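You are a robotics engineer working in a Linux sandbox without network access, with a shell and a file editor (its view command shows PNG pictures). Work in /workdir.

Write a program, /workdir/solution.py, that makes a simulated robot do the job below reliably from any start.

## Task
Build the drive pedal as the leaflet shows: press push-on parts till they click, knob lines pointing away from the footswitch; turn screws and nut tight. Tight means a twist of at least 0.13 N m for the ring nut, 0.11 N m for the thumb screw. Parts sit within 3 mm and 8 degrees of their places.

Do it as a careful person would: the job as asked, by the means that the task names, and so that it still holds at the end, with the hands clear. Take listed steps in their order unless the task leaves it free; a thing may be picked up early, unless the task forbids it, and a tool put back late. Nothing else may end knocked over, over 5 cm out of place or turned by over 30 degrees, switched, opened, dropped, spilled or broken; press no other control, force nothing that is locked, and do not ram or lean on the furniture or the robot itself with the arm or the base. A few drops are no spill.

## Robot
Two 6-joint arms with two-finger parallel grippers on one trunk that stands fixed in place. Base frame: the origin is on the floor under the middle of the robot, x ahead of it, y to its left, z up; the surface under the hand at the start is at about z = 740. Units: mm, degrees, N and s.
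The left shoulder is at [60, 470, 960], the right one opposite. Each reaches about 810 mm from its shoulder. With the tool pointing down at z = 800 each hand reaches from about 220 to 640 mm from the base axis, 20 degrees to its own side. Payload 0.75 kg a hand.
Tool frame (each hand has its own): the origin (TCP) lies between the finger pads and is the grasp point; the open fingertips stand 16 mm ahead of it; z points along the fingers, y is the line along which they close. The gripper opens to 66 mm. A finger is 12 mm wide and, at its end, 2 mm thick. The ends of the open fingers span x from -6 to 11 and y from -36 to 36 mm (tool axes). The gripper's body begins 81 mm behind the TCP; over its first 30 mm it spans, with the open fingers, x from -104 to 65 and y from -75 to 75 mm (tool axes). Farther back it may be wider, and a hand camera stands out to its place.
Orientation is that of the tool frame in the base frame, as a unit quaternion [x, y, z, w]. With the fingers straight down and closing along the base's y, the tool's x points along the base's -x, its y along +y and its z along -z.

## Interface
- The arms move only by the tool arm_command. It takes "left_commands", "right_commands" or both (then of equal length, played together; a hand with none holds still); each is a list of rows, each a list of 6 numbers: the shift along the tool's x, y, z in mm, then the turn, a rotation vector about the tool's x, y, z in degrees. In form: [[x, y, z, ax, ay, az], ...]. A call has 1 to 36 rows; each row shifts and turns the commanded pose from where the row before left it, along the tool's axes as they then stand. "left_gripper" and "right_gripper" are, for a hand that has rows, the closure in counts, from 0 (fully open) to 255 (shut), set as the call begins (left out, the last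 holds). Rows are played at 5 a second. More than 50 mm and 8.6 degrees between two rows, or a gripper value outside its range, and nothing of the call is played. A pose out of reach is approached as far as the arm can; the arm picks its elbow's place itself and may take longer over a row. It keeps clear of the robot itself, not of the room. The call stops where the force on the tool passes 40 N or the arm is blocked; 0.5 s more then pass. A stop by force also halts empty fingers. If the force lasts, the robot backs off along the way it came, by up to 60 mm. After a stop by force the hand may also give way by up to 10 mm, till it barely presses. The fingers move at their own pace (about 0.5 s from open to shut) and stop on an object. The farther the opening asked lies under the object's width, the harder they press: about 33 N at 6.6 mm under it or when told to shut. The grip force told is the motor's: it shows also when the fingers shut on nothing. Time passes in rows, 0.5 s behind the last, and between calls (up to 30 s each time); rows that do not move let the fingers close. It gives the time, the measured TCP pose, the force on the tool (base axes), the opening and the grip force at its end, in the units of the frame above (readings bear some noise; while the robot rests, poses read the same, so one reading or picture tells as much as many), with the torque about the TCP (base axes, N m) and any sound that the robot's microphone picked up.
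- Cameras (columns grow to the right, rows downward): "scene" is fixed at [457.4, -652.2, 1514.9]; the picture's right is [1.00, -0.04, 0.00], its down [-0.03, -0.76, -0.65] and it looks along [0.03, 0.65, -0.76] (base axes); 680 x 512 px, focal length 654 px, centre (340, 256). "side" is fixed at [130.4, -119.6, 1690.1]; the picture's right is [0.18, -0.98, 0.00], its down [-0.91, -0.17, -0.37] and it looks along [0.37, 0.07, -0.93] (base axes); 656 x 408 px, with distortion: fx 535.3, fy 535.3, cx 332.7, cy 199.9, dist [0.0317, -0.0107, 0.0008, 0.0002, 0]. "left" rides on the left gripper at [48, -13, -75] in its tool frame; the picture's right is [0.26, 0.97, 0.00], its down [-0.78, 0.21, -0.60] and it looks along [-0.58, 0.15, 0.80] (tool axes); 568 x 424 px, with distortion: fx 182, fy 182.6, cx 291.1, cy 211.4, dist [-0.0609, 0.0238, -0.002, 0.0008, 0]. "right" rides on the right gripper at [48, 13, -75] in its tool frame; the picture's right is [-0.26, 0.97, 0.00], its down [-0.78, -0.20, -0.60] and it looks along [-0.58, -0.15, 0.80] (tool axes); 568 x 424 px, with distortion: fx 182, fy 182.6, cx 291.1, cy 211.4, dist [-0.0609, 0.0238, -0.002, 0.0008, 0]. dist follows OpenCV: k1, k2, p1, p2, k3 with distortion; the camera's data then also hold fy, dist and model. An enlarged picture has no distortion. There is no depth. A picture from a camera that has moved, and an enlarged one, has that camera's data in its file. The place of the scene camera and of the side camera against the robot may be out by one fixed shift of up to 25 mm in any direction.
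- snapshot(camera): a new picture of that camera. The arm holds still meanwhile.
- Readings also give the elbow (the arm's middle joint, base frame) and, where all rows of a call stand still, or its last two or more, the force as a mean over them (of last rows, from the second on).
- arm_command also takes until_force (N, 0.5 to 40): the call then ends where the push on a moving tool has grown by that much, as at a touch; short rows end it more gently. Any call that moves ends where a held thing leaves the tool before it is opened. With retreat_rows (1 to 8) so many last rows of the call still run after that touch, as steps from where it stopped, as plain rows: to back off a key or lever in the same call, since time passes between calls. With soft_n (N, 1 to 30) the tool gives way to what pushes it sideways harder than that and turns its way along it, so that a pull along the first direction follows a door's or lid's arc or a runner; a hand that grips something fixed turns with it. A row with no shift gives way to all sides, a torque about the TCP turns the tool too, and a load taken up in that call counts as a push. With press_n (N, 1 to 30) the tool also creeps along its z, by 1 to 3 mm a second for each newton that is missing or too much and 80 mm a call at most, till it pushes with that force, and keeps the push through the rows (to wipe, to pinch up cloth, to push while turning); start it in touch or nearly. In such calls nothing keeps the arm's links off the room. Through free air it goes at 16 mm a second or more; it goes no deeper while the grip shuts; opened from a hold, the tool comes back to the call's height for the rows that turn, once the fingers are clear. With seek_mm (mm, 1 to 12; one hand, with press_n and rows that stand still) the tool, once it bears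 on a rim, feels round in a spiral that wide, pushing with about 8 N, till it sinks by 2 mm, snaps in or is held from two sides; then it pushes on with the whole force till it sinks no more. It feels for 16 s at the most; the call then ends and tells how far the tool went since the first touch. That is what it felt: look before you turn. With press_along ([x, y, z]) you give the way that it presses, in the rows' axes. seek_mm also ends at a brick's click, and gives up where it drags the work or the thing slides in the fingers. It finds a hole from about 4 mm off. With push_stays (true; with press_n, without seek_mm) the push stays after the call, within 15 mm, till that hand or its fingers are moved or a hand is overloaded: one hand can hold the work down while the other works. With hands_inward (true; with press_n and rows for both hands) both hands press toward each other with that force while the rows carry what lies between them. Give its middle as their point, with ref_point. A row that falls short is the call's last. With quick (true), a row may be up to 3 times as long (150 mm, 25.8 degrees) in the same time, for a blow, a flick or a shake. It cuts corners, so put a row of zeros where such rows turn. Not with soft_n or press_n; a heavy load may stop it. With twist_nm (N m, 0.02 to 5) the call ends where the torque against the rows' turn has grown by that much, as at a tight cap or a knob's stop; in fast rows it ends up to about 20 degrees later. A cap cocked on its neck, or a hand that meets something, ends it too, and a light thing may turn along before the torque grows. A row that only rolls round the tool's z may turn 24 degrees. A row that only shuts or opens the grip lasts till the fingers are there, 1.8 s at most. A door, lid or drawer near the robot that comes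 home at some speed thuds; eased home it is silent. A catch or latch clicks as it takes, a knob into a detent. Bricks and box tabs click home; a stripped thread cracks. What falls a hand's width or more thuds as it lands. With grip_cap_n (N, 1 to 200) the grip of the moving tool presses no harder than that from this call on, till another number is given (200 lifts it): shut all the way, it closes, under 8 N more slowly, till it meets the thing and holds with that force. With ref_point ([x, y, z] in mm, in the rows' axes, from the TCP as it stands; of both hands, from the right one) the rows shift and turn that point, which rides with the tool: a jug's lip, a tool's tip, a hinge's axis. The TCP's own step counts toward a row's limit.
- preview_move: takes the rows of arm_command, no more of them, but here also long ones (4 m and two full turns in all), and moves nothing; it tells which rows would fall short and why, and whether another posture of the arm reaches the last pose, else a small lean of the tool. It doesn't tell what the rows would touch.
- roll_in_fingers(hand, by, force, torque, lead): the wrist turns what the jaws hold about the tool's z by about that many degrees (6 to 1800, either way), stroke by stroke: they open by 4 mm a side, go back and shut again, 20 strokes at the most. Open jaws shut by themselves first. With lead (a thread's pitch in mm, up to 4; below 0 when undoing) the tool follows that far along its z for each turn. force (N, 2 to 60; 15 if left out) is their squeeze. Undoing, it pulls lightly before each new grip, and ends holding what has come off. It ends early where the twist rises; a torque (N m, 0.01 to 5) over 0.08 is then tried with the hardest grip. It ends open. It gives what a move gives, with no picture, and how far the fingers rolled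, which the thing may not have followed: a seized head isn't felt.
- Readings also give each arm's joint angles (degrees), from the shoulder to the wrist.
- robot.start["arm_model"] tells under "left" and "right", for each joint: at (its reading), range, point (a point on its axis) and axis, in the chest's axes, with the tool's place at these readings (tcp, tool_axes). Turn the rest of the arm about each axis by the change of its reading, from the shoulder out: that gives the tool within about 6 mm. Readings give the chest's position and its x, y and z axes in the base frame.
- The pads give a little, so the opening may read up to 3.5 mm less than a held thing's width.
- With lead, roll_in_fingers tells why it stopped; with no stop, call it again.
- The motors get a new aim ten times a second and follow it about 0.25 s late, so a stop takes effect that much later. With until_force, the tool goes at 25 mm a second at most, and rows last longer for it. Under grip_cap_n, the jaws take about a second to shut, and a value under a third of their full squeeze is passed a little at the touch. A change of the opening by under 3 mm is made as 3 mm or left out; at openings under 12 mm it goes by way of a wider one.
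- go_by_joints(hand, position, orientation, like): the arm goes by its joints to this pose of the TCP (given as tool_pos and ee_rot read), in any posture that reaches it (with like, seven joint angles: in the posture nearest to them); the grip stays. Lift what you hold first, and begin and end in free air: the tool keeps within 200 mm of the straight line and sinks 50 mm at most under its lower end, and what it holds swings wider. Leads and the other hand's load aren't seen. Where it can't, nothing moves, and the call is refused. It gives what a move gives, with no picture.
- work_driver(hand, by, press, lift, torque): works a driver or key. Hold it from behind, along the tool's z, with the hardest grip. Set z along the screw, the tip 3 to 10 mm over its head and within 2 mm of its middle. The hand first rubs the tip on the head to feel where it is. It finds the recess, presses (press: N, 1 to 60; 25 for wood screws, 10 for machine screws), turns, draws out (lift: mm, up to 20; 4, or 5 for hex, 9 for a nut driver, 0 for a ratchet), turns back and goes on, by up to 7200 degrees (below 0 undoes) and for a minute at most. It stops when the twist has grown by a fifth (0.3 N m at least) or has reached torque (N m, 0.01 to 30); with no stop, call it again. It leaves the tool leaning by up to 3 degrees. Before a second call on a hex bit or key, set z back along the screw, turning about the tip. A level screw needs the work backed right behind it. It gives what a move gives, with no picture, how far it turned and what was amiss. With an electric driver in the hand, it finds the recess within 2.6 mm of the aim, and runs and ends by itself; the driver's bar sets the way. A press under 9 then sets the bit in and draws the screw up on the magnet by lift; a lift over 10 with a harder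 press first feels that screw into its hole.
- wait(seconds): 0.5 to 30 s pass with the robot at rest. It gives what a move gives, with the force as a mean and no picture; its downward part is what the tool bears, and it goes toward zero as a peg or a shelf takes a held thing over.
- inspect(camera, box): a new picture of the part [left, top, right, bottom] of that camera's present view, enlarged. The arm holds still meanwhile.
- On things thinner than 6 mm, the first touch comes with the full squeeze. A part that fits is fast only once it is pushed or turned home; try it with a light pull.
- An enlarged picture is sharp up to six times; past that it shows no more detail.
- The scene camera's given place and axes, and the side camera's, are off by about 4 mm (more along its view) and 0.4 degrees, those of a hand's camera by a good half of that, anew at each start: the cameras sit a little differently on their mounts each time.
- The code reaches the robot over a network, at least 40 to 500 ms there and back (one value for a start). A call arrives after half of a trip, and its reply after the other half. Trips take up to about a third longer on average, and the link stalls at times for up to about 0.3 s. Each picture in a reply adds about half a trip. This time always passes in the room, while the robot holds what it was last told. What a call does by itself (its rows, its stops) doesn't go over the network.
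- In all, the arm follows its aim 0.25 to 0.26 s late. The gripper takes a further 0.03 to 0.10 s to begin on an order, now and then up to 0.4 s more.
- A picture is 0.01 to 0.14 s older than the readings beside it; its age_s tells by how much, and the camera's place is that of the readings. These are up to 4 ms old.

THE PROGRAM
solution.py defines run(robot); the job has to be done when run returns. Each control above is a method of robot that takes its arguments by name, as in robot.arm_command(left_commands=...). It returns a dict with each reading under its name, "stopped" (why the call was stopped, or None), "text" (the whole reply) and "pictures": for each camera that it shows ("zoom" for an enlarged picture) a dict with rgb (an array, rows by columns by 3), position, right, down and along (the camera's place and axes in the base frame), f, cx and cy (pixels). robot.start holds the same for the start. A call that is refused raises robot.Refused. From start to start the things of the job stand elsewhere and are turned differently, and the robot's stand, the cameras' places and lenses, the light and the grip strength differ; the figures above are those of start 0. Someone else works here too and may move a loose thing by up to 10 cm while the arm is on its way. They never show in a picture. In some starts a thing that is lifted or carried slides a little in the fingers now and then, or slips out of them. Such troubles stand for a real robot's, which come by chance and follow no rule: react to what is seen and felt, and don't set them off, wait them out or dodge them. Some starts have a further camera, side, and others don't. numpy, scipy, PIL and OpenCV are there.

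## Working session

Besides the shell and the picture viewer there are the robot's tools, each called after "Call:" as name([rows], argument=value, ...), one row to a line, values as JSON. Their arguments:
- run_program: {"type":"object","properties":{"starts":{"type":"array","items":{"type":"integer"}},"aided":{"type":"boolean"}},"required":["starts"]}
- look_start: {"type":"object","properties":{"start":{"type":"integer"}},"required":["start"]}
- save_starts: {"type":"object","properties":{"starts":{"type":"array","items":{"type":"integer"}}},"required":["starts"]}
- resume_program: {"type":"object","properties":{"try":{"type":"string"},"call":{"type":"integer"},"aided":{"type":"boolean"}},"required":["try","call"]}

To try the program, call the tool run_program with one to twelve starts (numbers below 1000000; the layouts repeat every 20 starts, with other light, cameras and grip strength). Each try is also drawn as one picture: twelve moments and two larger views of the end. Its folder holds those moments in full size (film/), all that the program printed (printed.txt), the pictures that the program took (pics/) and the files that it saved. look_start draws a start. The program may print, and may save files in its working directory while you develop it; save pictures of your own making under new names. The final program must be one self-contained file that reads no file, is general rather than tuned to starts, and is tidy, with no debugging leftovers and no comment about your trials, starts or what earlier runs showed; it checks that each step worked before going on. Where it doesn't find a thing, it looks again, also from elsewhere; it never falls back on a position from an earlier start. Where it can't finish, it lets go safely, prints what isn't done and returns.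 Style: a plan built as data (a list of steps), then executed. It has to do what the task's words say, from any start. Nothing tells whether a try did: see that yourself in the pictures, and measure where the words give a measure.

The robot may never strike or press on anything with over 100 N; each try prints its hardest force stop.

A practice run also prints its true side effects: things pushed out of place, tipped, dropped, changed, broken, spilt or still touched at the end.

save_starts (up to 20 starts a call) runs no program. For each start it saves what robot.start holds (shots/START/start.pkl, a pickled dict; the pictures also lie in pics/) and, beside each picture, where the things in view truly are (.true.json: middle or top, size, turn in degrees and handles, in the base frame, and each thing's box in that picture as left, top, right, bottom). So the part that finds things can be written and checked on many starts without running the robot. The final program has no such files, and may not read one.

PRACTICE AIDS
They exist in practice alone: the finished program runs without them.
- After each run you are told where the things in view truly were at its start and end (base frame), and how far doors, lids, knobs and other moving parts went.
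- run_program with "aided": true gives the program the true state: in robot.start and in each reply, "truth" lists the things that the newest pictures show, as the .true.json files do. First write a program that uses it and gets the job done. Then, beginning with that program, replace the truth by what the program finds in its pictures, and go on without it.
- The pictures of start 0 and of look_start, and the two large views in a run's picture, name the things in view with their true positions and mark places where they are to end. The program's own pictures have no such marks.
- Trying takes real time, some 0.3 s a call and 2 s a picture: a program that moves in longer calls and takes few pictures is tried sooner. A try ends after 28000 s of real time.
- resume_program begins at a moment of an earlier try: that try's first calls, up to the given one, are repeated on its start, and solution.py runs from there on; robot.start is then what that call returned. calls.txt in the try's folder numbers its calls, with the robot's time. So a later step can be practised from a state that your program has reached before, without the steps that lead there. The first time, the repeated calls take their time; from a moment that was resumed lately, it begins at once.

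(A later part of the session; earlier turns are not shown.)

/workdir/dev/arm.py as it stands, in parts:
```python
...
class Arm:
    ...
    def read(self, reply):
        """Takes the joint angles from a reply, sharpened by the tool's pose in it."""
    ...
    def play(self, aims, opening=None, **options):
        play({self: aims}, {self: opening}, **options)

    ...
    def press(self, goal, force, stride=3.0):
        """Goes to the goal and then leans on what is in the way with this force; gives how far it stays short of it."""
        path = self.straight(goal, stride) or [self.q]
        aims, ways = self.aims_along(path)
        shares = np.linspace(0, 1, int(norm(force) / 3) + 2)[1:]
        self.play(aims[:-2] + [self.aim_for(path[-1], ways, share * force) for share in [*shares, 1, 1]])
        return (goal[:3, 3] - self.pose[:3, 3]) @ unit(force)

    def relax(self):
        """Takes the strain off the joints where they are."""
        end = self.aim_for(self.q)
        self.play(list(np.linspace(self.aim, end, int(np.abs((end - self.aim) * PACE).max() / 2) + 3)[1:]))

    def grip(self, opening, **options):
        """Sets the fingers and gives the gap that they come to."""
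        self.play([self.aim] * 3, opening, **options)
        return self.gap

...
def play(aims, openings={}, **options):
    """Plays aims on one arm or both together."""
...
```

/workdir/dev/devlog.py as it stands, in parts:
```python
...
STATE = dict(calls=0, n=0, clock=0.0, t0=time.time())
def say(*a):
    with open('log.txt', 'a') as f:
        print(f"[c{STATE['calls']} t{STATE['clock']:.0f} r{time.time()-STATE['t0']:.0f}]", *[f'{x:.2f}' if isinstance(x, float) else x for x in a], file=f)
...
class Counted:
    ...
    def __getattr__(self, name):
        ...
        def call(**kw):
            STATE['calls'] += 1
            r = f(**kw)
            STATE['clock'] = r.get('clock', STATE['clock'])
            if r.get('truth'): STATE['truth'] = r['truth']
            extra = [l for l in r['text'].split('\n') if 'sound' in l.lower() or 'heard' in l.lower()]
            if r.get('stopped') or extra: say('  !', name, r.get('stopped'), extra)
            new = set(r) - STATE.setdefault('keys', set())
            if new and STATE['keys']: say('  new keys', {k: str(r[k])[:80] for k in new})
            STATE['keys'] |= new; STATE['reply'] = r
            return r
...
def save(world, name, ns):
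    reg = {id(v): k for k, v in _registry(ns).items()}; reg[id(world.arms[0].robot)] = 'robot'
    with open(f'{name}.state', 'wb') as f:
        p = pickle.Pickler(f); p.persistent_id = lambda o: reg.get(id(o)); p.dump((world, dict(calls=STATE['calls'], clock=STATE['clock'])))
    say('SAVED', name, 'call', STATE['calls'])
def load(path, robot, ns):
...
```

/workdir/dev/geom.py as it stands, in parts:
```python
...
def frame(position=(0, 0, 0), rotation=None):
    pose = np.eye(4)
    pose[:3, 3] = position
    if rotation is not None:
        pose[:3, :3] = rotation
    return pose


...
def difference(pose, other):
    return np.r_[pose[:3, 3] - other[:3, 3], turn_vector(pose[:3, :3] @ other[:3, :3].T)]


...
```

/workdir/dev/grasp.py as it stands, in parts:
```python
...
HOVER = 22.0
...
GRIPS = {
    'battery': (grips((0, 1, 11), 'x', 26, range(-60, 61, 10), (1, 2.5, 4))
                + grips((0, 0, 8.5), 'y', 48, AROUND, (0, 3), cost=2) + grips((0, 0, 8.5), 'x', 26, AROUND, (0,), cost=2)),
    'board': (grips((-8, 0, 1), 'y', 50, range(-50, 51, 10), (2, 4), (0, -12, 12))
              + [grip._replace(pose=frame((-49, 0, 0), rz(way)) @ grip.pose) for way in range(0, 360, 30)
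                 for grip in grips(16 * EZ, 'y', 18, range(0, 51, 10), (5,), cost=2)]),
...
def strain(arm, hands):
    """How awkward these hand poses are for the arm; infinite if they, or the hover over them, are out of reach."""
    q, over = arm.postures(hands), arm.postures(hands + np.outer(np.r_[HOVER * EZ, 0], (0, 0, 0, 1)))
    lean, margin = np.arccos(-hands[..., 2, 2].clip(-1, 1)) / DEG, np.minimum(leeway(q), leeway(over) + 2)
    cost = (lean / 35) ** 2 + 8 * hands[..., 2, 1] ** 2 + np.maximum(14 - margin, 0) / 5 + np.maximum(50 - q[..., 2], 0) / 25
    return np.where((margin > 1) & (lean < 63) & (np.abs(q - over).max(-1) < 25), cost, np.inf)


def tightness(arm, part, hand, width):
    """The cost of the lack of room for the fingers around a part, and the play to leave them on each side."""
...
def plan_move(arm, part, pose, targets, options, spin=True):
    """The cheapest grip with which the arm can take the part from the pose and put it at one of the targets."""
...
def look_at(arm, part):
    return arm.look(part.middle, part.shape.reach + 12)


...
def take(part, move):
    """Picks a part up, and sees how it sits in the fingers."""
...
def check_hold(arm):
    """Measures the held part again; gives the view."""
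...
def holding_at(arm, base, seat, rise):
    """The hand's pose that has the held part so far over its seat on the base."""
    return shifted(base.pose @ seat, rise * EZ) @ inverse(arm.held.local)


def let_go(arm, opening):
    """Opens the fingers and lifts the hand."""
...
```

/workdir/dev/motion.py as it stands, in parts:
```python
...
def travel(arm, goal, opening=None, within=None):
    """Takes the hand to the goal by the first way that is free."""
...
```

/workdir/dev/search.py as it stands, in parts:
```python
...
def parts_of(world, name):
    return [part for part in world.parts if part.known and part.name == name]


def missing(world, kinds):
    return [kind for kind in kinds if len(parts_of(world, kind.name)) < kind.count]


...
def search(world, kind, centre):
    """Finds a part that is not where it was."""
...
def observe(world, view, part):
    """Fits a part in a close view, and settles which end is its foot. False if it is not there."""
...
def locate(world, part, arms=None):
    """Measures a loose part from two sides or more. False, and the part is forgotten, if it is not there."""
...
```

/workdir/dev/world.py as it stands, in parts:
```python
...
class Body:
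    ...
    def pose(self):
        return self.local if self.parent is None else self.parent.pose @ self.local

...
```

```bash
cd /workdir/dev; cat search.py find.py
```

```text
from find import *  # DEV


# ---------------------------------------------------------------- looking for the parts

TABLE_GRID = [np.array([x, y, MAT_TOP]) for k, y in enumerate(range(-400, 201, 120))
              for x in (330, 450, 570, 690)[::(-1) ** k]]
RINGS = [radius * along(angle) for radius, step in ((0, 360), (95, 60), (190, 30)) for angle in range(0, 360, step)]


class Part(Body):
    """One of the kit's things. Once it is fitted, it rides on what it is fitted to."""

    def __init__(self, world, kind, pose):
        super().__init__(world, kind.name, None, pose, [0], kind.shape)
        self.kind, self.fitted, self.footing = kind, False, 0.0
        world.parts.append(self)
        self.lay(pose)

    @property
    def big(self):
        return self.shape.reach > 40

    def lay(self, pose, doubt=(3.5, 7)):
        mat = self.world.mat
        aboard = (np.abs(apply(inverse(mat.pose) @ pose, self.shape.middle)[:2]) < mat.shape.high[:2]).all()
        self.put(mat if aboard else None, pose, doubt)
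        self.known, self.misses = True, 0


def parts_of(world, name):
    return [part for part in world.parts if part.known and part.name == name]


def missing(world, kinds):
    return [kind for kind in kinds if len(parts_of(world, kind.name)) < kind.count]


def arms_for(world, point):
    """The arms on whose side the point lies."""
    return [arm for arm in world.arms if point[1] * np.sign(arm.shoulder[1]) > -130]


def register(world, view, *others):
    """Fits the view to the big things in it, and counts against those that it does not show where they should be."""
    held = [arm.held for arm in world.arms]
    bodies = [world.mat, world.plate] + [part for part in world.parts if part.known and part.big and part not in held + [*others]]
    shares = world.fit(view, bodies + [*others])
    for body in bodies:
        if body in shares and (shares[body] >= 0.4 or shares[body] < 0.25):
            body.misses = 0 if shares[body] >= 0.4 else body.misses + 1
    note(world, view, world.last)  # DEV
    return shares


def glance(world, point, distance, radius, arms=None, **wishes):
    view = behold(arms or arms_for(world, point), point, distance, radius, **wishes)
    register(world, view)
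    return view


def lock_on(world, view, bodies, poses, doubt):
    """Tries poses for the first of the bodies, and keeps the one from which most edges match."""
    best = (0, None)
    for pose in poses:
        bodies[0].put(None, pose, doubt)
        sighted = world.sighted(view, bodies)
        if sighted:
            matched, (_, _, step, _) = world.trial(view, sighted)
            merit = np.dot(matched - 0.2, [entry[3] for entry in sighted.values()])
            if merit > best[0]:
                best = merit, shifted(pose, step[:3] * (1, 1, 0))
    bodies[0].put(None, poses[0] if best[1] is None else best[1], doubt)
    return min(world.fit(view, bodies).values(), default=0) >= 0.4


def find_mat(world):
    """Finds the work mat by the base plate on it."""
    for ring, arm in zip(RINGS, itertools.cycle(world.arms[::-1])):
        point = world.mat.pose[:3, 3] + ring
        view = behold([arm], point, 310, 250, way=(0.4, -0.3 * np.sign(arm.shoulder[1]), -1))
        poses = [frame((*pose[:2, 3], MAT_TOP), pose[:3, :3]) for pose in guesses(view, KINDS['plate'], point + 5 * EZ, 130, 5)]
        world.plate.attach(world.mat, np.eye(4), [0.7, 0.7, 0.05, 0.05, 0.05, 0.4])
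        found = lock_on(world, view, [world.mat, world.plate], poses, [12, 12, 0.1, 0.02, 0.02, 2.5])
        note(world, view, 'mat ' + world.last)  # DEV
        if found:
            world.mat.misses = world.plate.misses = 0
            return
    raise Trouble('the work mat is not to be seen')


def find_leaflet(world):
    """Finds the leaflet's stand, so that the hands keep off it."""
    for y in (-170, -260, -80):
        view = behold(world.arms[1:], np.array([700, y, 780.0]), 260, 200, way=(1, 0.5, -1))
        register(world, view)
        poses = [frame((685, y, TABLE + 1)) for y in range(-120, 121, 20)]
        found = lock_on(world, view, [world.leaflet], poses, [10, 10, 0.5, 0.1, 0.5, 2])
        note(world, view, 'leaflet ' + world.last)  # DEV
        if found:
            return
    raise Trouble('the leaflet is not to be seen')


def find_big(world, kind, centre):
    """Finds the shell or the circuit board in wide views."""
    for ring in RINGS[:7] + [1.3 * ring for ring in RINGS[7:]]:
        point = np.array([*(centre + 1.2 * ring)[:2].clip((280, -420), (650, 260)), MAT_TOP + 5])
        view = glance(world, point, 270, 170)
        found = Scene(world, view).recognise([kind], point, 60)
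        if found and found[0] > 0.3:
            part = Part(world, kind, found[2])
            part.lay(found[2], (4, 4))
            if locate(world, part):
                return part
    raise Trouble(f'the {kind.name} is not to be seen')


def scan(world, view):
    """Enters the new parts that a view shows clearly; gives the other strange places, with merit and likely kind."""
    scene, leads, tried = Scene(world, view), [], []
    scale = view.scale(view.on_level((view.width / 2, view.height / 2), MAT_TOP))
    spots = scene.spots(scale)
    while spots:
        tried.append(spots.pop(0))
        merit, kind, pose = scene.recognise(SMALL, tried[-1], 11) or (0, None, None)
        place = apply(pose, kind.shape.middle) if kind else tried[-1]
        if any(norm((place - part.middle)[:2]) < 0.6 * part.shape.reach + 1 for part in world.parts if part.known and not part.big):
            continue
        if kind and merit > (0.3 if scale > 5 and missing(world, [kind]) else 0.55):
            scene.explain(Part(world, kind, pose))
            world.fit(view, world.parts[-1:])
            spots = [spot for spot in scene.spots(scale) if all(norm(spot - other) > 6 for other in tried)]
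            note(world, view, f'new {kind.name} {merit:.2f} {place.round()}')  # DEV
        else:
            leads.append((merit - 0.1 * (place[2] > MAT_TOP + 12), kind, place))
    return leads


def follow_leads(world, leads, kinds, least, most):
    """Looks closely at the most promising of the strange places, while parts of these kinds are missing."""
    for _ in range(most):
        lacking = missing(world, kinds)
        leads[:] = [lead for lead in leads if all(norm(lead[2] - part.middle) > 9 for part in world.parts if part.known)]
        leads.sort(key=lambda lead: lead[0] if lead[1] in lacking else 0.2 * min(lead[0], 0.3))
        if not lacking or not leads or (leads[-1][0] if leads[-1][1] in lacking else 0) < least:
            return
        place = leads.pop()[2]
        leads[:] = [lead for lead in leads if norm(lead[2] - place) > 15]
        with contextlib.suppress(Trouble):
            scan(world, glance(world, place, 130, 32))


def survey(world, kinds, points, thorough=False):
    """Looks over these places, and then over the whole table from other sides, till all of the kinds are found."""
    for way, shift in ((-EZ, 0), ((0.5, 0.3, -1), (-50, 60, 0)), ((-0.3, -0.4, -1), (30, -50, 0))):
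        leads = []
        for point in points:
            if not thorough and not missing(world, kinds):
                return
            with contextlib.suppress(Trouble):
                leads += scan(world, glance(world, point, 200, 85, way=way))
            follow_leads(world, leads, kinds, 0.2, 0 if thorough else 2)
        follow_leads(world, leads, kinds, -1, 14)
        points, thorough = [point + shift for point in TABLE_GRID], False
    if missing(world, kinds):
        raise Trouble(f'a {missing(world, kinds)[0].name} is not to be seen')


def search(world, kind, centre):
    """Finds a part that is not where it was."""
    if kind.shape.reach > 40:
        find_big(world, kind, centre)
    else:
        points = [np.array([*(centre + ring)[:2], MAT_TOP]) for ring in RINGS]
        survey(world, [kind], [point for point in points if 240 < point[0] < 740 and -500 < point[1] < 300])


def observe(world, view, part):
    """Fits a part in a close view, and settles which end is its foot. False if it is not there."""
    kind = part.kind
    if register(world, view, part).get(part, 0) < 0.4:
        return False
    if (kind.wires or kind.hole) and not part.fitted:
        veils = world.veils(view, part)
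        part.footing += foot_marks(view, veils, kind, part.pose) - foot_marks(view, veils, kind, flipped(part.shape, part.pose))
        if part.footing < 0:
            part.local, part.footing = flipped(part.shape, part.local), -part.footing
            part.loosen([0.5, 2])
            world.fit(view, [part])
    if kind.name == 'knob' and angle_between(part.pose[:3, 2], view.eye - part.middle) < 65:
        line = knob_line(view, part.pose)
        part.local = part.local @ frame(rotation=rz(line or 0))
    return True


def locate(world, part, arms=None):
    """Measures a loose part from two sides or more. False, and the part is forgotten, if it is not there."""
    kind, ways, good, misses = part.kind, [], 0, 0
    distance, radius = (190, 1.05 * part.shape.reach) if part.big else (125, part.shape.reach + 14)
    part.loosen([1, 3] if kind.round else [1, 1])
    for attempt in range(6):
        unsure = (kind.wires or kind.hole) and part.footing < 1
        if good >= 2 and not unsure:
            return True
        way = -EZ + part.pose[:3, 2] * (1, 1, 0) * (-1) ** attempt * (unsure and attempt > 0)
        view = behold(arms or arms_for(world, part.middle), part.middle, distance, radius, way=way, unlike=ways[-2:], but=[part])
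        ways.append(part.middle - view.eye)
        if observe(world, view, part):
            good += 1
            continue
        part.known = False
        found = Scene(world, view).recognise([kind], part.middle, 14)
        if found and found[0] > 0.15:
            part.lay(found[2])
            part.footing = 0.0
            good = int(observe(world, view, part))
        else:
            misses += 1
            part.known = misses < 2
            if not part.known:
                return False
    part.known = good >= 2
    return part.known


def get_bearings(world):
    """Calibrates the hands and their cameras on the things themselves, and finds all the parts."""
    for arm in world.arms:
        arm.anchor(arm.postures(rest_pose(arm)))
        arm.grip(30)
        world.fit(arm.look(apply(arm.pose, (0, 0, -14)), 24), arm.fingers)
        arm.grip(FULL_OPENING)
    find_mat(world)
    for arm in world.arms[::-1]:
        side = np.sign(arm.shoulder[1])
        for y, distance, radius, way in ((20, 310, 260, (0.1, -0.5 * side, -1)), (80, 240, 190, (0.6, 0.1 * side, -1))):
            glance(world, apply(world.mat.pose, (0, side * y, 0)), distance, radius, [arm], way=way)
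    for name, y in (('shell', 100), ('board', 186)):
        find_big(world, KINDS[name], apply(world.mat.pose, (0, y, 0)))
    find_leaflet(world)
    survey(world, SMALL, TABLE_GRID, thorough=True)


def make_world(robot):
    world = World()
    world.arms = [Arm(robot, world, side) for side in ('left', 'right')]
    world.mat = Body(world, 'mat', None, frame((520, -60, MAT_TOP)), [0], mat_shape())
    world.plate = Body(world, 'plate', world.mat, np.eye(4), [0], plate_shape())
    world.leaflet = Body(world, 'leaflet', None, frame((670, 0, TABLE)), [0], leaflet_shape())
    return world
from motion import *  # DEV


# ---------------------------------------------------------------- telling the parts in a picture

def resting(tilts, step=15):
    """Orientations of a round part, by the tilts of its axis."""
    return [rz(way) @ ry(tilt) for tilt in tilts for way in range(0, 360, step if tilt % 180 else 360)]


def headings(step, *tilts):
    return [rz(way) @ tilt for tilt in (np.eye(3), *tilts) for way in range(0, 360, step)]


# Tests on the logarithms of red and of blue against green, and on the brightness against the whole picture.
COLOURS = {
    'blue': lambda red, blue, light: (blue > 0.28) & (red < -0.2),
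    'red': lambda red, blue, light: red > 0.75,
    'orange': lambda red, blue, light: (red > 0.25) & (red < 1.2),
    'yellow': lambda red, blue, light: blue < -0.9,
    'brass': lambda red, blue, light: (blue < -0.45) & (blue > -1.1) & (red < 0.4),
    'black': lambda red, blue, light: (light < 0.55) & (abs(blue) < 0.4) & (abs(red) < 0.45),
    'grey': lambda red, blue, light: (light > 0.5) & (abs(blue) < 0.3) & (abs(red) < 0.25),
    'white': lambda red, blue, light: (light > 1.0) & (abs(blue) < 0.3) & (abs(red) < 0.25),
    'any': lambda red, blue, light: light > 0}


class Kind:
    """A sort of part: its shape, its colour, its ways to lie, its seats on the mat and what marks its foot."""

    def __init__(self, name, shape, colour, share, rests, count=1, seats=(), wires=False, hole=0.0):
        self.name, self.shape, self.colour, self.share = name, shape, COLOURS[colour], share
        self.rests, self.count, self.seats, self.wires, self.hole = np.array(rests), count, seats, wires, hole
        self.round, self.skin = not len(shape.blocks), shape.skin(shape.reach / 5) - shape.middle
        self.ends = np.array([shape.low, shape.high]) * (EZ if self.round else 1)
        self.weight = 0.8 if colour == 'grey' else 1.0


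SLIM, STOUT = resting((90, 65, 115)), resting((0, 90)) + resting((35, 62), 30)
KINDS = {kind.name: kind for kind in (
    Kind('plate', plate_shape(), 'any', 0, [rz(way) for way in range(-24, 25, 4)]),
    Kind('shell', shell_shape(), 'orange', 0.5, headings(5)),
    Kind('board', board_shape(), 'any', 0, headings(8, rx(14), rx(-14), ry(8), ry(-8))),
    Kind('battery', battery_shape(), 'blue', 0.25, headings(10, rx(13), rx(-13), ry(16), ry(-16), ry(90), ry(-90))),
    Kind('transistor', transistor_shape(), 'grey', 0.55, SLIM, 3, RACK_HOLES, wires=True),
    Kind('lamp', lamp_shape(), 'red', 0.45, SLIM, 1, RACK_HOLES, wires=True),
    Kind('yellow capacitor', capacitor_shape(), 'yellow', 0.15, SLIM, 1, RACK_HOLES, wires=True),
    Kind('blue capacitor', capacitor_shape(), 'blue', 0.15, SLIM, 1, RACK_HOLES, wires=True),
    Kind('screw', screw_shape(), 'brass', 0.45, SLIM + resting((180,)), 2, SCREW_HOLES, wires=True),
    Kind('washer', washer_shape(), 'white', 0.45, resting((0,)) + resting((25, 50), 30), 1, PEGS),
    Kind('nut', nut_shape(), 'grey', 0.35, STOUT, 1, PEGS),
    Kind('cap', cap_shape(), 'black', 0.45, STOUT, hole=4.3),
    Kind('knob', knob_shape(), 'white', 0.5, STOUT, 3, hole=3.4))}
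SMALL = [kind for kind in KINDS.values() if kind.shape.reach < 40]
DISC = np.array([(r * math.cos(2.4 * k), r * math.sin(2.4 * k)) for k, r in enumerate(np.sqrt((np.arange(300) + 0.5) / 300))])


def colour_share(view, kind, pixels):
    """The share of the pixels that have the kind's colour."""
    rgb = view.rgb.reshape(-1, 3)[view.lookup(pixels)] + 4.0
    return kind.colour(np.log(rgb[:, 0] / rgb[:, 1]), np.log(rgb[:, 2] / rgb[:, 1]), rgb.mean(1) / view.brightness).mean()


def has_colour(view, kind, points):
    """Whether the inside of this outline has the kind's colour."""
    corners = cv2.convexHull(view.project(points).astype(np.float32))[:, 0]
    middle = (corners.min(0) + corners.max(0)) / 2
    inside = middle + (corners - middle)[:, None] * np.sqrt(np.linspace(0.03, 0.88, 10))[:, None]
    return colour_share(view, kind, inside.reshape(-1, 2)) >= kind.share


def guesses(view, kind, point, radius, count=3):
    """The poses of a kind, about at the point, whose outlines best lie on edges."""
    shape, scale, ray = kind.shape, view.scale(point), unit(point - view.eye)
    middles = point + np.outer((-(kind.rests[:, 2] @ kind.skin.T).min(1) - 5) / min(ray[2], -0.3), ray)
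    sketches = np.array([shape.sketch(k) for k in (-ray @ kind.rests @ VIEWPOINTS.T).argmax(1)])
    turned = kind.rests.transpose(0, 2, 1)
    pixels, normals = view.normals((sketches[:, 0] - shape.middle) @ turned + middles[:, None], sketches[:, 1] @ turned)
    stride = max(0.4 * math.sqrt(shape.reach), 1.5 / scale)
    steps = np.arange(-int(radius / stride), int(radius / stride) + 1) * stride * scale
    shifts = grid(steps, steps).astype(np.float32)
    shifts = shifts[np.linalg.norm(shifts, axis=1) <= radius * scale]
    scores = np.array([view.edge_scores(own.astype(np.float32) + shifts[:, None], across, 0.55 * stride * scale).mean(1)
                       for own, across in zip(pixels, normals)])
    found = []
    for k in np.argsort(-scores.max(1)):
        middle = view.on_level(view.project(middles[k]) + shifts[scores[k].argmax()], middles[k, 2])
        pose = frame(middle - kind.rests[k] @ shape.middle, kind.rests[k])
        if all(np.abs(apply(pose, kind.ends) - apply(other, kind.ends)).max() > 0.3 * shape.reach for other in found):
            found.append(pose)
        if len(found) == count or scores[k].max() < 0.42:
            break
    return found


def level_at(world, x, y):
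    """The height of what is known to lie under that place, the small parts left out."""
    return max(TABLE, *[body.pose[2, 3] + body.shape.top_at(*apply(inverse(body.pose), (x, y, body.pose[2, 3]))[:2])
                        for body in world.solids() if body.shape.reach > 40 and body.pose[2, 2] > 0.9])


def ground_at(world, view, pixel, height):
    """Where something so high above its support is, if it is seen at that pixel."""
    for z in np.arange(TABLE + 66, TABLE - 3, -3):
        level = level_at(world, *view.on_level(pixel, z + height)[:2])
        if level > z - 1.5:
            return view.on_level(pixel, (level if level < z + 4 else z) + height)


class Scene:
    """A view, set against what is known: which of its edges are explained, and what the others may be."""

    def __init__(self, world, view):
        self.world, self.view, self.veils = world, view, world.veils(view)
        self.known = np.zeros((view.height, view.width), np.uint8)
        for body in world.solids(world.room):
            self.explain(body)

    def explain(self, body):
        view = self.view
        points = view.outline(body.shape, body.pose, self.world.veils(view, body), 4000)[0]
        pixels = view.project(points).astype(np.int32)
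        for (u, v), point in zip(pixels, points):
            cv2.circle(self.known, (int(u), int(v)), int((0.6 + 0.35 * body.shape.spacing) * view.scale(point)), 1, -1)
        if len(pixels) > 2 and body.shape.reach < 40:
            cv2.fillConvexPoly(self.known, cv2.convexHull(pixels), 1)

    def spots(self, scale):
        """The places where the picture has corners that nothing known explains."""
        thin, angle = self.view.ridges()
        strange = (thin & (self.known == 0)).astype(np.float32)
        size, c, s = [cv2.GaussianBlur(strange * part, (0, 0), 5 * scale)
                      for part in (1, np.cos(2 * DEG * angle, dtype=np.float32), np.sin(2 * DEG * angle, dtype=np.float32))]
        corners = (size - np.hypot(c, s)) * scale * 2 * np.pi * 25
        rows, columns = np.nonzero((corners > 6) & (corners == cv2.dilate(corners, np.ones((int(12 * scale) | 1,) * 2))))
        spots = [ground_at(self.world, self.view, (columns[k], rows[k]), 5) for k in np.argsort(-corners[rows, columns])]
        return [spot for spot in spots if 230 < spot[0] < 800 and -520 < spot[1] < 340 and self.view.open_to(spot[None], self.veils)[0]]

    def merit(self, kind, pose):
        """How much of the unexplained picture a part at this pose accounts for, in all directions."""
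        view, shape = self.view, kind.shape
        whole = len(shape.outline(apply(inverse(pose), view.eye))[0])
        points, tangents = view.outline(shape, pose, self.veils, whole)
        if len(points) < 0.6 * whole or not has_colour(view, kind, points):
            return 0.0
        pixels, normals = view.normals(points, tangents)
        own = self.known.ravel()[view.lookup(pixels)] == 0
        if own.sum() < 0.45 * whole:
            return 0.0
        pixels, normals = pixels[own], normals[own]
        matched = match(np.zeros(len(pixels)), *view.edges_near(pixels, normals, 4), 1.0)[2]
        ways = (normals @ np.array([along(angle)[:2] for angle in range(0, 180, 15)]).T) ** 6
        weakest = (matched @ ways / (ways.sum(0) + 1)).min()
        return (0.5 * matched.mean() + 0.5 * weakest - 0.25) * (own.sum() * shape.spacing / 80) ** 0.4

    def hypotheses(self, kind, point, radius):
        """Likely poses of a kind near the point, each with its weight: in the seats on the mat, and loose."""
        view, shape = self.view, kind.shape
        middle, scale = view.project(point), view.scale(point)
        least = 0.4 * kind.share * min(1.0, (shape.high - shape.low).min() / 2 / (radius + 4)) ** 2
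        if colour_share(view, kind, middle + DISC * (radius + 4) * scale) < least:
            return
        for seat in kind.seats:
            pose = self.world.mat.pose @ frame(seat)
            if norm(view.project(apply(pose, shape.middle)) - middle) < (radius + 6) * scale:
                yield pose, 1.3
        for pose in guesses(view, kind, point, radius):
            height = -(pose[2, :3] @ kind.skin.T).min()
            place = ground_at(self.world, view, view.project(apply(pose, shape.middle)), height)
            weight = (0.6 if place[2] - height > MAT_TOP + 3 else 1.0) * (0.6 if kind.seats is PEGS else 1.0)
            yield shifted(pose, place - apply(pose, shape.middle)), weight

    def recognise(self, kinds, point, radius):
        """The part near the point that best explains the picture: its merit, kind and pose. None if there is none."""
        best = None
        for kind in kinds:
            shape, size = kind.shape, math.sqrt(kind.shape.reach)
            cover = np.diag(np.square([0.35 * size, 0.35 * size, 2, 22 / size, 22 / size, 22 / size]))
            for pose, weight in self.hypotheses(kind, point, radius + 0.6 * shape.reach * (shape.reach > 20)):
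                pivot = apply(pose, shape.middle)
                pose = nudged(pose, fit_outlines(self.view, [(shape, pose, pivot, self.veils)], cover)[0], pivot)
                merit = self.merit(kind, pose)
                if merit > 0 and (kind.wires or kind.hole):
                    marks = [foot_marks(self.view, self.veils, kind, end) for end in (pose, flipped(shape, pose))]
                    pose = flipped(shape, pose) if marks[1] > marks[0] and weight <= 1 else pose
                    merit += 0.15 * max(marks) * kind.wires
                merit *= weight * kind.weight
                if merit > (best[0] if best else 0.08):
                    best = merit, kind, pose
        return best


def flipped(shape, pose):
    """The pose of a round part with its body end for end."""
    return pose @ frame((0, 0, shape.rods[shape.rods[:, 2] > 3, 4].max() if shape.low[2] < 0 else shape.rods[0, 4]), rx(180))


def foot_marks(view, veils, kind, pose):
    """From -1 to 1, how clearly the picture shows the foot's wires or hole where this pose has them."""
    shape, facing = kind.shape, angle_between(pose[:3, 2], pose[:3, 3] - view.eye)
    if kind.wires:
        points = apply(pose, np.outer(np.linspace(-1.2, -4.4, 13), EZ))
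        points = points[view.open_to(points, [*veils, (Shape().core(0, 0, shape.high[0], 0, 11), inverse(pose), 0.3)])]
        if len(points) < 5:
            return 0.0
        aside = np.outer(np.linspace(-3.2, 3.2, 33), unit(np.cross(pose[:3, 2], pose[:3, 3] - view.eye)))
        profile = view.sample(view.project(points[:, None] + aside), 0.7).mean(0)
        strength = math.sqrt(((2 * profile[3:-3] - profile[6:] - profile[:-6]) ** 2).mean()) / 5
    else:
        spokes = np.array([along(angle) for angle in range(0, 360, 12)])
        if facing > 68 or view.open_to(apply(pose, kind.hole * spokes - 0.5 * EZ), veils).mean() < 0.6:
            return 0.0
        light = view.sample(view.project(apply(pose, spokes[:, None] * (kind.hole + np.linspace(-1.4, 1.4, 9))[:, None])), 1.0)
        strength = np.percentile((light[:, 2:] - light[:, :-2]).mean(2).max(1), 30) / 3
    return float(np.clip(math.log(max(strength, 0.01)), -1, 1))


def knob_line(view, pose):
    """The angle of the dark line on a knob's top, about its axis; None where it does not show."""
    angles = np.arange(360)
    spokes = np.array([along(angle) for angle in angles])[:, None] * np.linspace(2.5, 7, 10)[:, None]
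    light = view.sample(view.project(apply(pose, spokes + 17 * EZ)), 1.0).mean(2)
    dark = (np.median(light) - light.mean(1)).clip(0)
    near = np.abs(wrap(angles - dark.argmax())) < 35
    if dark.max() < 0.25 * np.median(light) or dark[~near].max() > 0.6 * dark.max():
        return None
    return dark.argmax() + np.average(wrap(angles - dark.argmax())[near], weights=(dark[near] - 0.3 * dark.max()).clip(0))
```

```bash
cd /workdir/dev; cat vis.py; ls ../runs/021_start0 | head -20; tail -25 ../runs/021_start0/printed.txt
```

```text
from models import *  # DEV


# ---------------------------------------------------------------- pictures

def camera_pose(picture):
    u, _, v = np.linalg.svd(np.array([picture['right'], picture['down'], picture['along']], float).T)
    return frame(picture['position'], u @ v)


class View:
    """An undistorted picture and the camera that took it."""

    def __init__(self, picture, camera):
        self.rgb, self.camera, self.pose = picture['rgb'], camera, camera.pose
        self.height, self.width = self.rgb.shape[:2]
        self.focal = np.array([picture['f'], picture.get('fy', picture['f'])], float)
        self.centre = np.array([picture['cx'], picture['cy']], float) - 0.5
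        self.brightness, self.cache = float(np.median(self.rgb[::4, ::4].mean(2))) + 4, {}

    @property
    def eye(self):
        return self.pose[:3, 3]

    def project(self, points):
        local = (points - self.eye) @ self.pose[:3, :3]
        return local[..., :2] / np.maximum(local[..., 2:], 1e-3) * self.focal + self.centre

    def scale(self, point):
        """Pixels for each millimetre at that point."""
        return self.focal[0] / max((point - self.eye) @ self.pose[:3, 2], 10.0)

    def rays(self, pixels):
        flat = (np.asarray(pixels, float) - self.centre) / self.focal
        return np.concatenate([flat, np.ones_like(flat[..., :1])], -1) @ self.pose[:3, :3].T

    def on_level(self, pixels, z):
        rays = self.rays(pixels)
        return self.eye + rays * (z - self.eye[2]) / np.minimum(rays[..., 2:], -1e-3)

    def inside(self, pixels, margin=4):
        return ((pixels > margin) & (pixels < np.array([self.width, self.height]) - 1 - margin)).all(-1)

    def normals(self, points, tangents):
        """The pixels of edge points, and the edges' normals in the picture."""
        pixels = self.project(points)
        run = unit(self.project(points + 0.1 * tangents) - pixels)
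        return pixels, np.stack([-run[..., 1], run[..., 0]], -1)

    def slopes(self, points, normals, pivot):
        """How each point moves along its normal when it is shifted, or turned about the pivot."""
        local = (points - self.eye) @ self.pose[:3, :3]
        scaled = normals * self.focal / local[:, 2:]
        shift = np.c_[scaled, -(scaled * local[:, :2]).sum(1) / local[:, 2]] @ self.pose[:3, :3].T
        return np.c_[shift, np.cross(points - pivot, shift) * DEG]

    def smooth(self, blur):
        if blur not in self.cache:
            self.cache[blur] = cv2.GaussianBlur(np.sqrt(self.rgb.astype(np.float32) + 6) * 16, (0, 0), blur)
        return self.cache[blur]

    def sample(self, pixels, blur):
        pixels = pixels.astype(np.float32)
        return cv2.remap(self.smooth(blur), pixels[..., 0], pixels[..., 1], cv2.INTER_LINEAR,
                         borderMode=cv2.BORDER_REPLICATE)

    def lookup(self, pixels):
        """The places of pixels in the flattened picture."""
        u = np.clip(pixels[..., 0] + 0.5, 0, self.width - 1).astype(np.int32)
        return u + self.width * np.clip(pixels[..., 1] + 0.5, 0, self.height - 1).astype(np.int32)

    def ridges(self):
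        """The picture's sharp edges as thin lines, and the direction of their normals."""
        if 'ridges' not in self.cache:
            image = self.smooth(1.0)
            gx, gy = cv2.Sobel(image, -1, 1, 0), cv2.Sobel(image, -1, 0, 1)
            xx, yy, xy = [cv2.transform(a, np.ones((1, 3))) for a in (gx * gx, gy * gy, gx * gy)]
            angle, size = 0.5 * np.arctan2(2 * xy, xx - yy), np.sqrt(xx + yy)
            floor = max(16.0, 2.6 * float(np.median(size)))
            thin = cv2.Canny((size * np.cos(angle)).astype(np.int16), (size * np.sin(angle)).astype(np.int16),
                             floor, 2 * floor, L2gradient=True) > 0
            self.cache['ridges'] = thin & (size > 0.9 * cv2.GaussianBlur(size, (0, 0), 3) + 0.25 * floor), angle / DEG
        return self.cache['ridges']

    def edge_scores(self, pixels, normals, spread):
        """How well each of these outline points lies on an edge of its direction (0 to 1)."""
        if 'distances' not in self.cache:
            thin, angle = self.ridges()
            maps = np.array([cv2.distanceTransform((~thin | (np.abs(wrap(angle - 22.5 * k, 180)) > 22)).astype(np.uint8),
                                                   cv2.DIST_L2, 3) for k in range(8)])
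            maps = np.minimum(4 * maps, 254).astype(np.uint8)
            maps[:, [0, -1]] = maps[:, :, [0, -1]] = 255
            self.cache['distances'] = maps.ravel()
        table = np.r_[np.exp(-0.5 * (np.arange(255) / 4 / spread) ** 2), 0.2].astype(np.float32)
        kind = np.rint(np.arctan2(normals[..., 1], normals[..., 0]) / (22.5 * DEG)).astype(np.int32) % 8
        return table[self.cache['distances'][self.lookup(pixels) + kind * self.width * self.height]]

    def edges_near(self, pixels, normals, reach):
        """Along each normal, the places and strengths of the clearest edges."""
        stride = max(1.0, reach / 12)
        blur = 0.7 if stride < 1.3 else round(1.2 * stride) / 2
        count = int(reach / stride) + 2
        steps = np.arange(-count, count + 1) * stride
        line = pixels[:, None] + steps[None, :, None] * normals[:, None]
        aside = np.c_[normals[:, 1], -normals[:, 0]][:, None] * 1.5 * stride
        rows = [self.sample(line + k * aside, blur) for k in (-1, 0, 1)]
        profile = sum(rows) / 3
        slope = np.linalg.norm(profile[:, 2:] - profile[:, :-2], axis=2)
        cross = np.linalg.norm(rows[2] - rows[0], axis=2)[:, 2:-2] / 1.5
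        before, here, after = slope[:, :-2], slope[:, 1:-1], slope[:, 2:]
        peak = (here > before) & (here >= after) & (cross < 0.7 * here) & self.inside(line[:, 2:-2], 1)
        places = steps[2:-2] + stride * 0.5 * (before - after) / np.minimum(before - 2 * here + after, -1e-6)
        strength = np.where(peak, here, 0)
        best = np.argsort(-strength, axis=1)[:, :5]
        strength = np.take_along_axis(strength, best, 1)
        return np.take_along_axis(places, best, 1), strength ** 2 / (strength ** 2 + 10.0 ** 2)

    def open_to(self, points, veils):
        """Which of the points are in the picture and hidden by none of the veils (shape, pose, growth)."""
        keep = self.inside(self.project(points))
        for shape, back, grow in veils:
            keep[keep] = ~shape.hides(apply(back, points[keep]), apply(back, self.eye), grow)
        return keep

    def outline(self, shape, pose, veils=(), most=700):
        """The shape's edge points that this view shows, and their directions, in the base frame."""
        points, tangents = shape.outline(apply(inverse(pose), self.eye))
        points = apply(pose, points)
        keep = np.flatnonzero(self.open_to(points, veils))
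        if len(keep) > most:
            keep = keep[np.linspace(0, len(keep) - 1, most).astype(int)]
        self.keep = shape.seen[keep]  # DEV
        return points[keep], tangents[keep] @ pose[:3, :3].T


def match(offsets, places, strengths, sigma):
    """The likeliest edge for each point: its distance, its weight and how good a match it is."""
    gaps = places - offsets[:, None]
    likely = strengths * np.exp(-0.5 * (gaps / sigma) ** 2)
    best = likely.argmax(1)[:, None]
    top = np.take_along_axis(likely, best, 1)[:, 0]
    return np.take_along_axis(gaps, best, 1)[:, 0], top * top / (likely.sum(1) + 0.05) / (top + 0.05), top


class Outlines:
    """The edges of several bodies in a view, and how they move when each body shifts and turns about its pivot."""

    def __init__(self, view, items, step):
        pixels, normals, slopes, self.owners = [], [], [], []
        for k, (shape, pose, pivot, veils) in enumerate(items):
            own = slice(6 * k, 6 * k + 6)
            points, tangents = view.outline(shape, nudged(pose, step[own], pivot), veils)
            places, across = view.normals(points, tangents)
            moves = np.zeros((len(points), 2, len(step)))
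            for axis in range(2):
                moves[:, axis, own] = view.slopes(points, np.tile(np.eye(2)[axis], (len(points), 1)), pivot + step[own][:3])
            pixels.append(places), normals.append(across), slopes.append(moves), self.owners.append(np.full(len(points), k))
        self.pixels, self.normals, self.moves, self.owners = map(np.concatenate, (pixels, normals, slopes, self.owners))
        self.slopes = (self.moves * self.normals[:, :, None]).sum(1)


def rough_step(view, outlines, cover):
    """The motion, out of those that the covariance allows, that best lays the outlines on edges."""
    chosen = np.linspace(0, len(outlines.pixels) - 1, min(len(outlines.pixels), 220)).astype(int)
    pixels, normals = outlines.pixels[chosen].astype(np.float32), outlines.normals[chosen]
    values, vectors = np.linalg.eigh(cover)
    root = vectors * np.sqrt(values.clip(0))
    _, sizes, ways = np.linalg.svd(outlines.slopes[chosen] @ root / math.sqrt(len(chosen)), full_matrices=False)
    doubt = norm(sizes)
    if doubt < 1.3:
        return np.zeros(len(cover)), doubt
    sizes = sizes[:max((sizes > 0.5).sum(), 2)]
    root = root @ ways[:len(sizes)].T
    moves = (outlines.moves[chosen] @ root).reshape(-1, len(sizes)).T.astype(np.float32)
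    random = np.random.default_rng(0)
    tries = 1.25 * random.normal(size=(int(np.clip(300 * doubt, 600, 9000)), len(sizes)))
    for spread in np.geomspace(max(doubt / 4, 2), 1.5, 5 if doubt < 6 else 8):
        moved = pixels + (tries.astype(np.float32) @ moves).reshape(len(tries), -1, 2)
        scores = view.edge_scores(moved, normals, spread).mean(1) - 0.003 * (tries ** 2).sum(1)
        best = tries[np.argsort(-scores)[:40]]
        tries = np.vstack([best, np.repeat(best, 20, 0) + random.normal(size=(800, len(sizes))) * np.minimum(0.55 * spread / sizes, 0.5)])
    return root @ best[0], doubt


def fit_outlines(view, items, cover, search=True):
    """Moves shapes onto the picture's edges: the motions, what is learnt of them, and the shares that matched."""
    step, doubt = np.zeros(len(cover)), 6.0
    outlines = Outlines(view, items, step)
    if search and len(outlines.pixels):
        step, doubt = rough_step(view, outlines, cover)
    for reach in (9, 5, 4) if doubt > 1.3 else (5, 4):
        start = step
        if step.any():
            outlines = Outlines(view, items, step)
        if len(outlines.pixels) < 12:
            return step, 0 * cover, np.zeros(len(items))
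        slopes = outlines.slopes
        places, strengths = view.edges_near(outlines.pixels, outlines.normals, reach)
        for sigma in np.geomspace(reach / 2.5, max(reach / 5, 0.9), 4):
            gaps, weights, matched = match(slopes @ (step - start), places, strengths, sigma)
            weights = weights / 2
            learnt = slopes.T @ (slopes * weights[:, None])
            step = cover @ np.linalg.solve(np.eye(len(step)) + learnt @ cover, slopes.T @ (weights * (gaps + slopes @ step)))
    counts = np.bincount(outlines.owners, minlength=len(items))
    return step, learnt, np.bincount(outlines.owners, matched, len(items)) / np.maximum(counts, 10)
calls.txt
film
film.png
found.state
log.txt
pics
printed.txt
solution.py
v0001.jpg
v0002.jpg
v0003.jpg
v0004.jpg
v0005.jpg
v0006.jpg
v0007.jpg
v0008.jpg
v0009.jpg
v0010.jpg
v0011.jpg
v0012.jpg
```

View /workdir/start0/pics/000_scene.png

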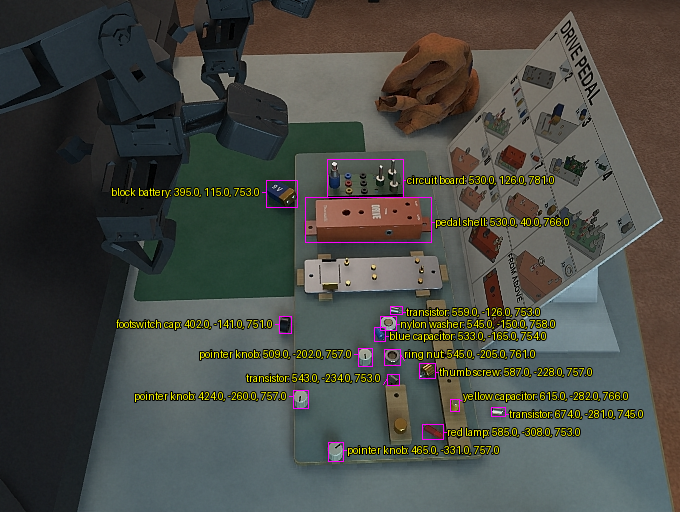

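```bash
cd /workdir; python - <<'E'
import re
p='dev/devlog.py'; s=open(p).read()
s=s.replace("new = set(r) - STATE.setdefault('keys', set())","new = {k for k in r if 'times' not in k and 'allow a turn' not in k} - STATE.setdefault('keys', set())")
open(p,'w').write(s)
p='dev/search.py'; s=open(p).read()
s=s.replace("merit > (0.3 if scale > 5 and missing(world, [kind]) else 0.55)","merit > (0.21 if scale > 5 and missing(world, [kind]) else 0.55)")
open(p,'w').write(s)
E
cat > solution.py <<'E'
import sys; sys.path.insert(0,'/workdir/dev')
import grasp, devlog
from grasp import *
def run(robot):
    w=devlog.load('/workdir/runs/021_start0/found.state',devlog.Counted(robot),vars(grasp))
    b=parts_of(w,'battery')[0]
    say(locate(w,b), b.middle, b.pose[:3,:3])
    seat=frame((-63,0,7))
    moves=[plan_move(a,b,b.pose,[w.plate.pose@seat],GRIPS['battery']) for a in w.arms]
    say([(m.arm.side,m.cost,m.play,m.grip.width) for m in moves if m])
    m=min([m for m in moves if m],key=lambda m:m.cost)
    take(b,m)
    arm=m.arm
    travel(arm,holding_at(arm,w.plate,seat,HOVER))
    check_hold(arm)
    arm.go(holding_at(arm,w.plate,seat,8),6,within=0.5)
    check_hold(arm)
    say('hover',difference(b.pose,w.plate.pose@seat))
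    devlog.save(w,'hover',vars(grasp))
    say('short',arm.press(holding_at(arm,w.plate,seat,0),-3*EZ))
    check_hold(arm)
    say('down',difference(b.pose,w.plate.pose@seat))
    arm.relax()
    let_go(arm,m.grip.width+2*m.play[1])
    observe(w,look_at(arm,b),b)
    say('end',difference(b.pose,w.plate.pose@seat))
E
cat runs/021_start0/log.txt | tail -22 | cut -c1-150
```

```text
[c171 t496 r488]   new keys {'4.94 times; it has an f, cx and cy of its own': ''}
[c171 t496 r488] v91 r mat:0.63/0.3 chi 0
[c171 t496 r489] v92 r new transistor 0.40 [ 673. -282.  746.]
[c171 t496 r489] SAVED found call 171
[c171 t496 r489] shell [530.47  38.89 766.23] tilt 0 mat
[c171 t496 r489] board [530.92 124.82 781.74] tilt 0 mat
[c171 t496 r489] nut [ 543.82 -204.33  757.9 ] tilt 14 mat
[c171 t496 r489] knob [ 422.64 -260.62  758.77] tilt 1 mat
[c171 t496 r489] washer [ 544.66 -151.09  758.62] tilt 2 mat
[c171 t496 r489] battery [394.28 115.39 751.7 ] tilt 12 None
[c171 t496 r489] knob [ 463.64 -332.18  756.59] tilt 1 mat
[c171 t496 r489] lamp [ 584.43 -309.18  754.59] tilt 90 mat
[c171 t496 r489] knob [ 508.82 -202.95  756.87] tilt 2 mat
[c171 t496 r489] screw [ 585.84 -229.34  757.47] tilt 90 mat
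[c171 t496 r489] yellow capacitor [ 613.7  -283.43  769.9 ] tilt 0 mat
[c171 t496 r489] blue capacitor [ 532.42 -166.17  755.58] tilt 88 mat
[c171 t496 r489] cap [ 401.02 -141.52  751.01] tilt 91 None
[c171 t496 r489] transistor [ 542.35 -235.43  755.37] tilt 90 mat
[c171 t496 r489] screw [ 543.63 -308.12  766.  ] tilt 3 mat
[c171 t496 r489] transistor [ 558.41 -127.32  755.01] tilt 95 mat
[c171 t496 r489] transistor [ 673.35 -282.41  745.99] tilt 93 None
[c171 t496 r489] [530.01 -61.09 748.97] [676.66  19.54 743.33] [array([-1.  ,  0.17, -0.2 ,  2.18, -0.47, -1.73]), array([-0.7 ,  0.07, -0.21,  1.47, 
```

Call:
resume_program(try="021_start0", call=171)

```text
start 0: the program crashed; ended at 509 s after 4 calls; force stops 0; side effects: none; picture: runs/022_start0/film.png
truly, at the start (base frame, mm): block battery middle [395.0, 115.0, 753.0], turned -48.0 degrees; circuit board middle [530.0, 126.0, 781.0], turned -90.0 degrees; pedal shell middle [530.0, 40.0, 766.0], turned -90.0 degrees; nylon washer middle [545.0, -150.0, 758.0], turned -90.0 degrees; transistor middle [543.0, -234.0, 753.0], turned -134.0 degrees; transistor middle [674.0, -281.0, 745.0], turned -11.0 degrees; transistor middle [559.0, -126.0, 753.0], turned 75.0 degrees; blue capacitor middle [533.0, -165.0, 754.0], turned -156.0 degrees; yellow capacitor middle [615.0, -282.0, 766.0], turned -90.0 degrees; red lamp middle [585.0, -308.0, 753.0], turned 54.0 degrees; ring nut middle [545.0, -205.0, 761.0], turned -90.0 degrees; footswitch cap middle [402.0, -141.0, 751.0], turned 76.0 degrees; pointer knob middle [509.0, -202.0, 757.0], turned -177.0 degrees; pointer knob middle [424.0, -260.0, 757.0], turned 173.0 degrees; pointer knob middle [465.0, -331.0, 757.0], turned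 -53.0 degrees; thumb screw middle [587.0, -228.0, 757.0], turned 124.0 degrees
truly, at the end (base frame, mm): block battery middle [395.0, 115.0, 753.0], turned -48.0 degrees; circuit board middle [530.0, 126.0, 781.0], turned -90.0 degrees; pedal shell middle [530.0, 40.0, 766.0], turned -90.0 degrees; nylon washer middle [545.0, -150.0, 758.0], turned -90.0 degrees; transistor middle [543.0, -234.0, 753.0], turned -134.0 degrees; transistor middle [674.0, -281.0, 745.0], turned -11.0 degrees; transistor middle [559.0, -126.0, 753.0], turned 75.0 degrees; blue capacitor middle [533.0, -165.0, 754.0], turned -156.0 degrees; yellow capacitor middle [615.0, -282.0, 766.0], turned -90.0 degrees; red lamp middle [585.0, -308.0, 753.0], turned 54.0 degrees; ring nut middle [545.0, -205.0, 761.0], turned -90.0 degrees; footswitch cap middle [402.0, -141.0, 751.0], turned 76.0 degrees; pointer knob middle [509.0, -202.0, 757.0], turned -177.0 degrees; pointer knob middle [424.0, -260.0, 757.0], turned 173.0 degrees; pointer knob middle [465.0, -331.0, 757.0], turned -53.0 degrees; thumb screw middle [587.0, -228.0, 757.0], turned 124.0 degrees
Traceback (most recent call last):
  File "solution.py", line 11, in run
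    m=min([m for m in moves if m],key=lambda m:m.cost)
ValueError: min() iterable argument is empty
```

```bash
cd /workdir; cat runs/022_start0/log.txt | cut -c1-200; cat > dev/off.py <<'E'
"""Development only: load a saved world offline."""
import sys; sys.path.insert(0,'/workdir/dev')
import devlog
class Null:
    start={}; Refused=Exception
def offline(path, ns):
    return devlog.load(path, Null(), ns)
E
cat > /tmp/t.py <<'E'
import sys; sys.path.insert(0,'/workdir/dev')
import grasp, off
from grasp import *
w=off.offline('/workdir/runs/021_start0/found.state',vars(grasp))
b=parts_of(w,'battery')[0]; seat=frame((-63,0,7))
for a in w.arms:
  for name,end in (('take',b.pose),('leave',w.plate.pose@seat)):
    hands=end@np.array([g.pose for g in GRIPS['battery']])
    c=strain(a,hands)
    ok=np.flatnonzero(np.isfinite(c))
    print(a.side,name,len(ok),[(k,round(c[k],1),tightness(a,b,hands[k],GRIPS['battery'][k].width)) for k in ok[np.argsort(c[ok])][:8]])
E
cd /tmp; python t.py
```

```text
[c173 t502 r364] v1 r mat:0.55/0.4 battery:0.76/2.6 chi 7
[c175 t508 r369] v2 r mat:0.83/0.5 board:0.82/0.9 battery:0.65/2.8 chi 74
[c175 t508 r369] True [394.95 115.4  752.99] [[ 0.73 -0.65 -0.22]
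 [ 0.67  0.74  0.03]
 [ 0.14 -0.17  0.97]]
[c175 t508 r369] []
left take 68 [(45, 0.1, (0.0, 3.5)), (46, 0.1, (0.0, 3.5)), (47, 0.1, (0.0, 3.5)), (261, 0.1, (0.0, 3.5)), (53, 0.1, (0.0, 3.5)), (52, 0.1, (0.0, 3.5)), (263, 0.1, (0.0, 3.5)), (51, 0.1, (0.0, 3.5))]
left leave 25 [(12, 3.1, (1.7431651883414723, 1.7)), (250, 3.1, (inf, 0)), (13, 3.1, (inf, 0)), (15, 3.2, (0.0, 3.5)), (14, 3.2, (inf, 0)), (251, 3.2, (0.6209070726489357, 3.5)), (16, 3.2, (0.0, 3.5)), (17, 3.3, (inf, 0))]
right take 12 [(168, 3.5, (inf, 0)), (164, 3.6, (0.0, 3.5)), (166, 3.6, (0.0, 3.5)), (169, 3.6, (inf, 0)), (165, 3.7, (0.20851287938130547, 3.5)), (167, 3.7, (1.1735117391279573, 1.7)), (162, 3.9, (0.0, 3.5)), (163, 4.0, (0.2926680923938988, 3.5))]
right leave 84 [(261, 0.2, (0.0, 3.5)), (45, 0.2, (0.0, 3.5)), (156, 0.2, (inf, 0)), (46, 0.2, (0.0, 3.5)), (47, 0.2, (0.0, 3.5)), (157, 0.3, (inf, 0)), (158, 0.3, (inf, 0)), (159, 0.3, (inf, 0))]
```

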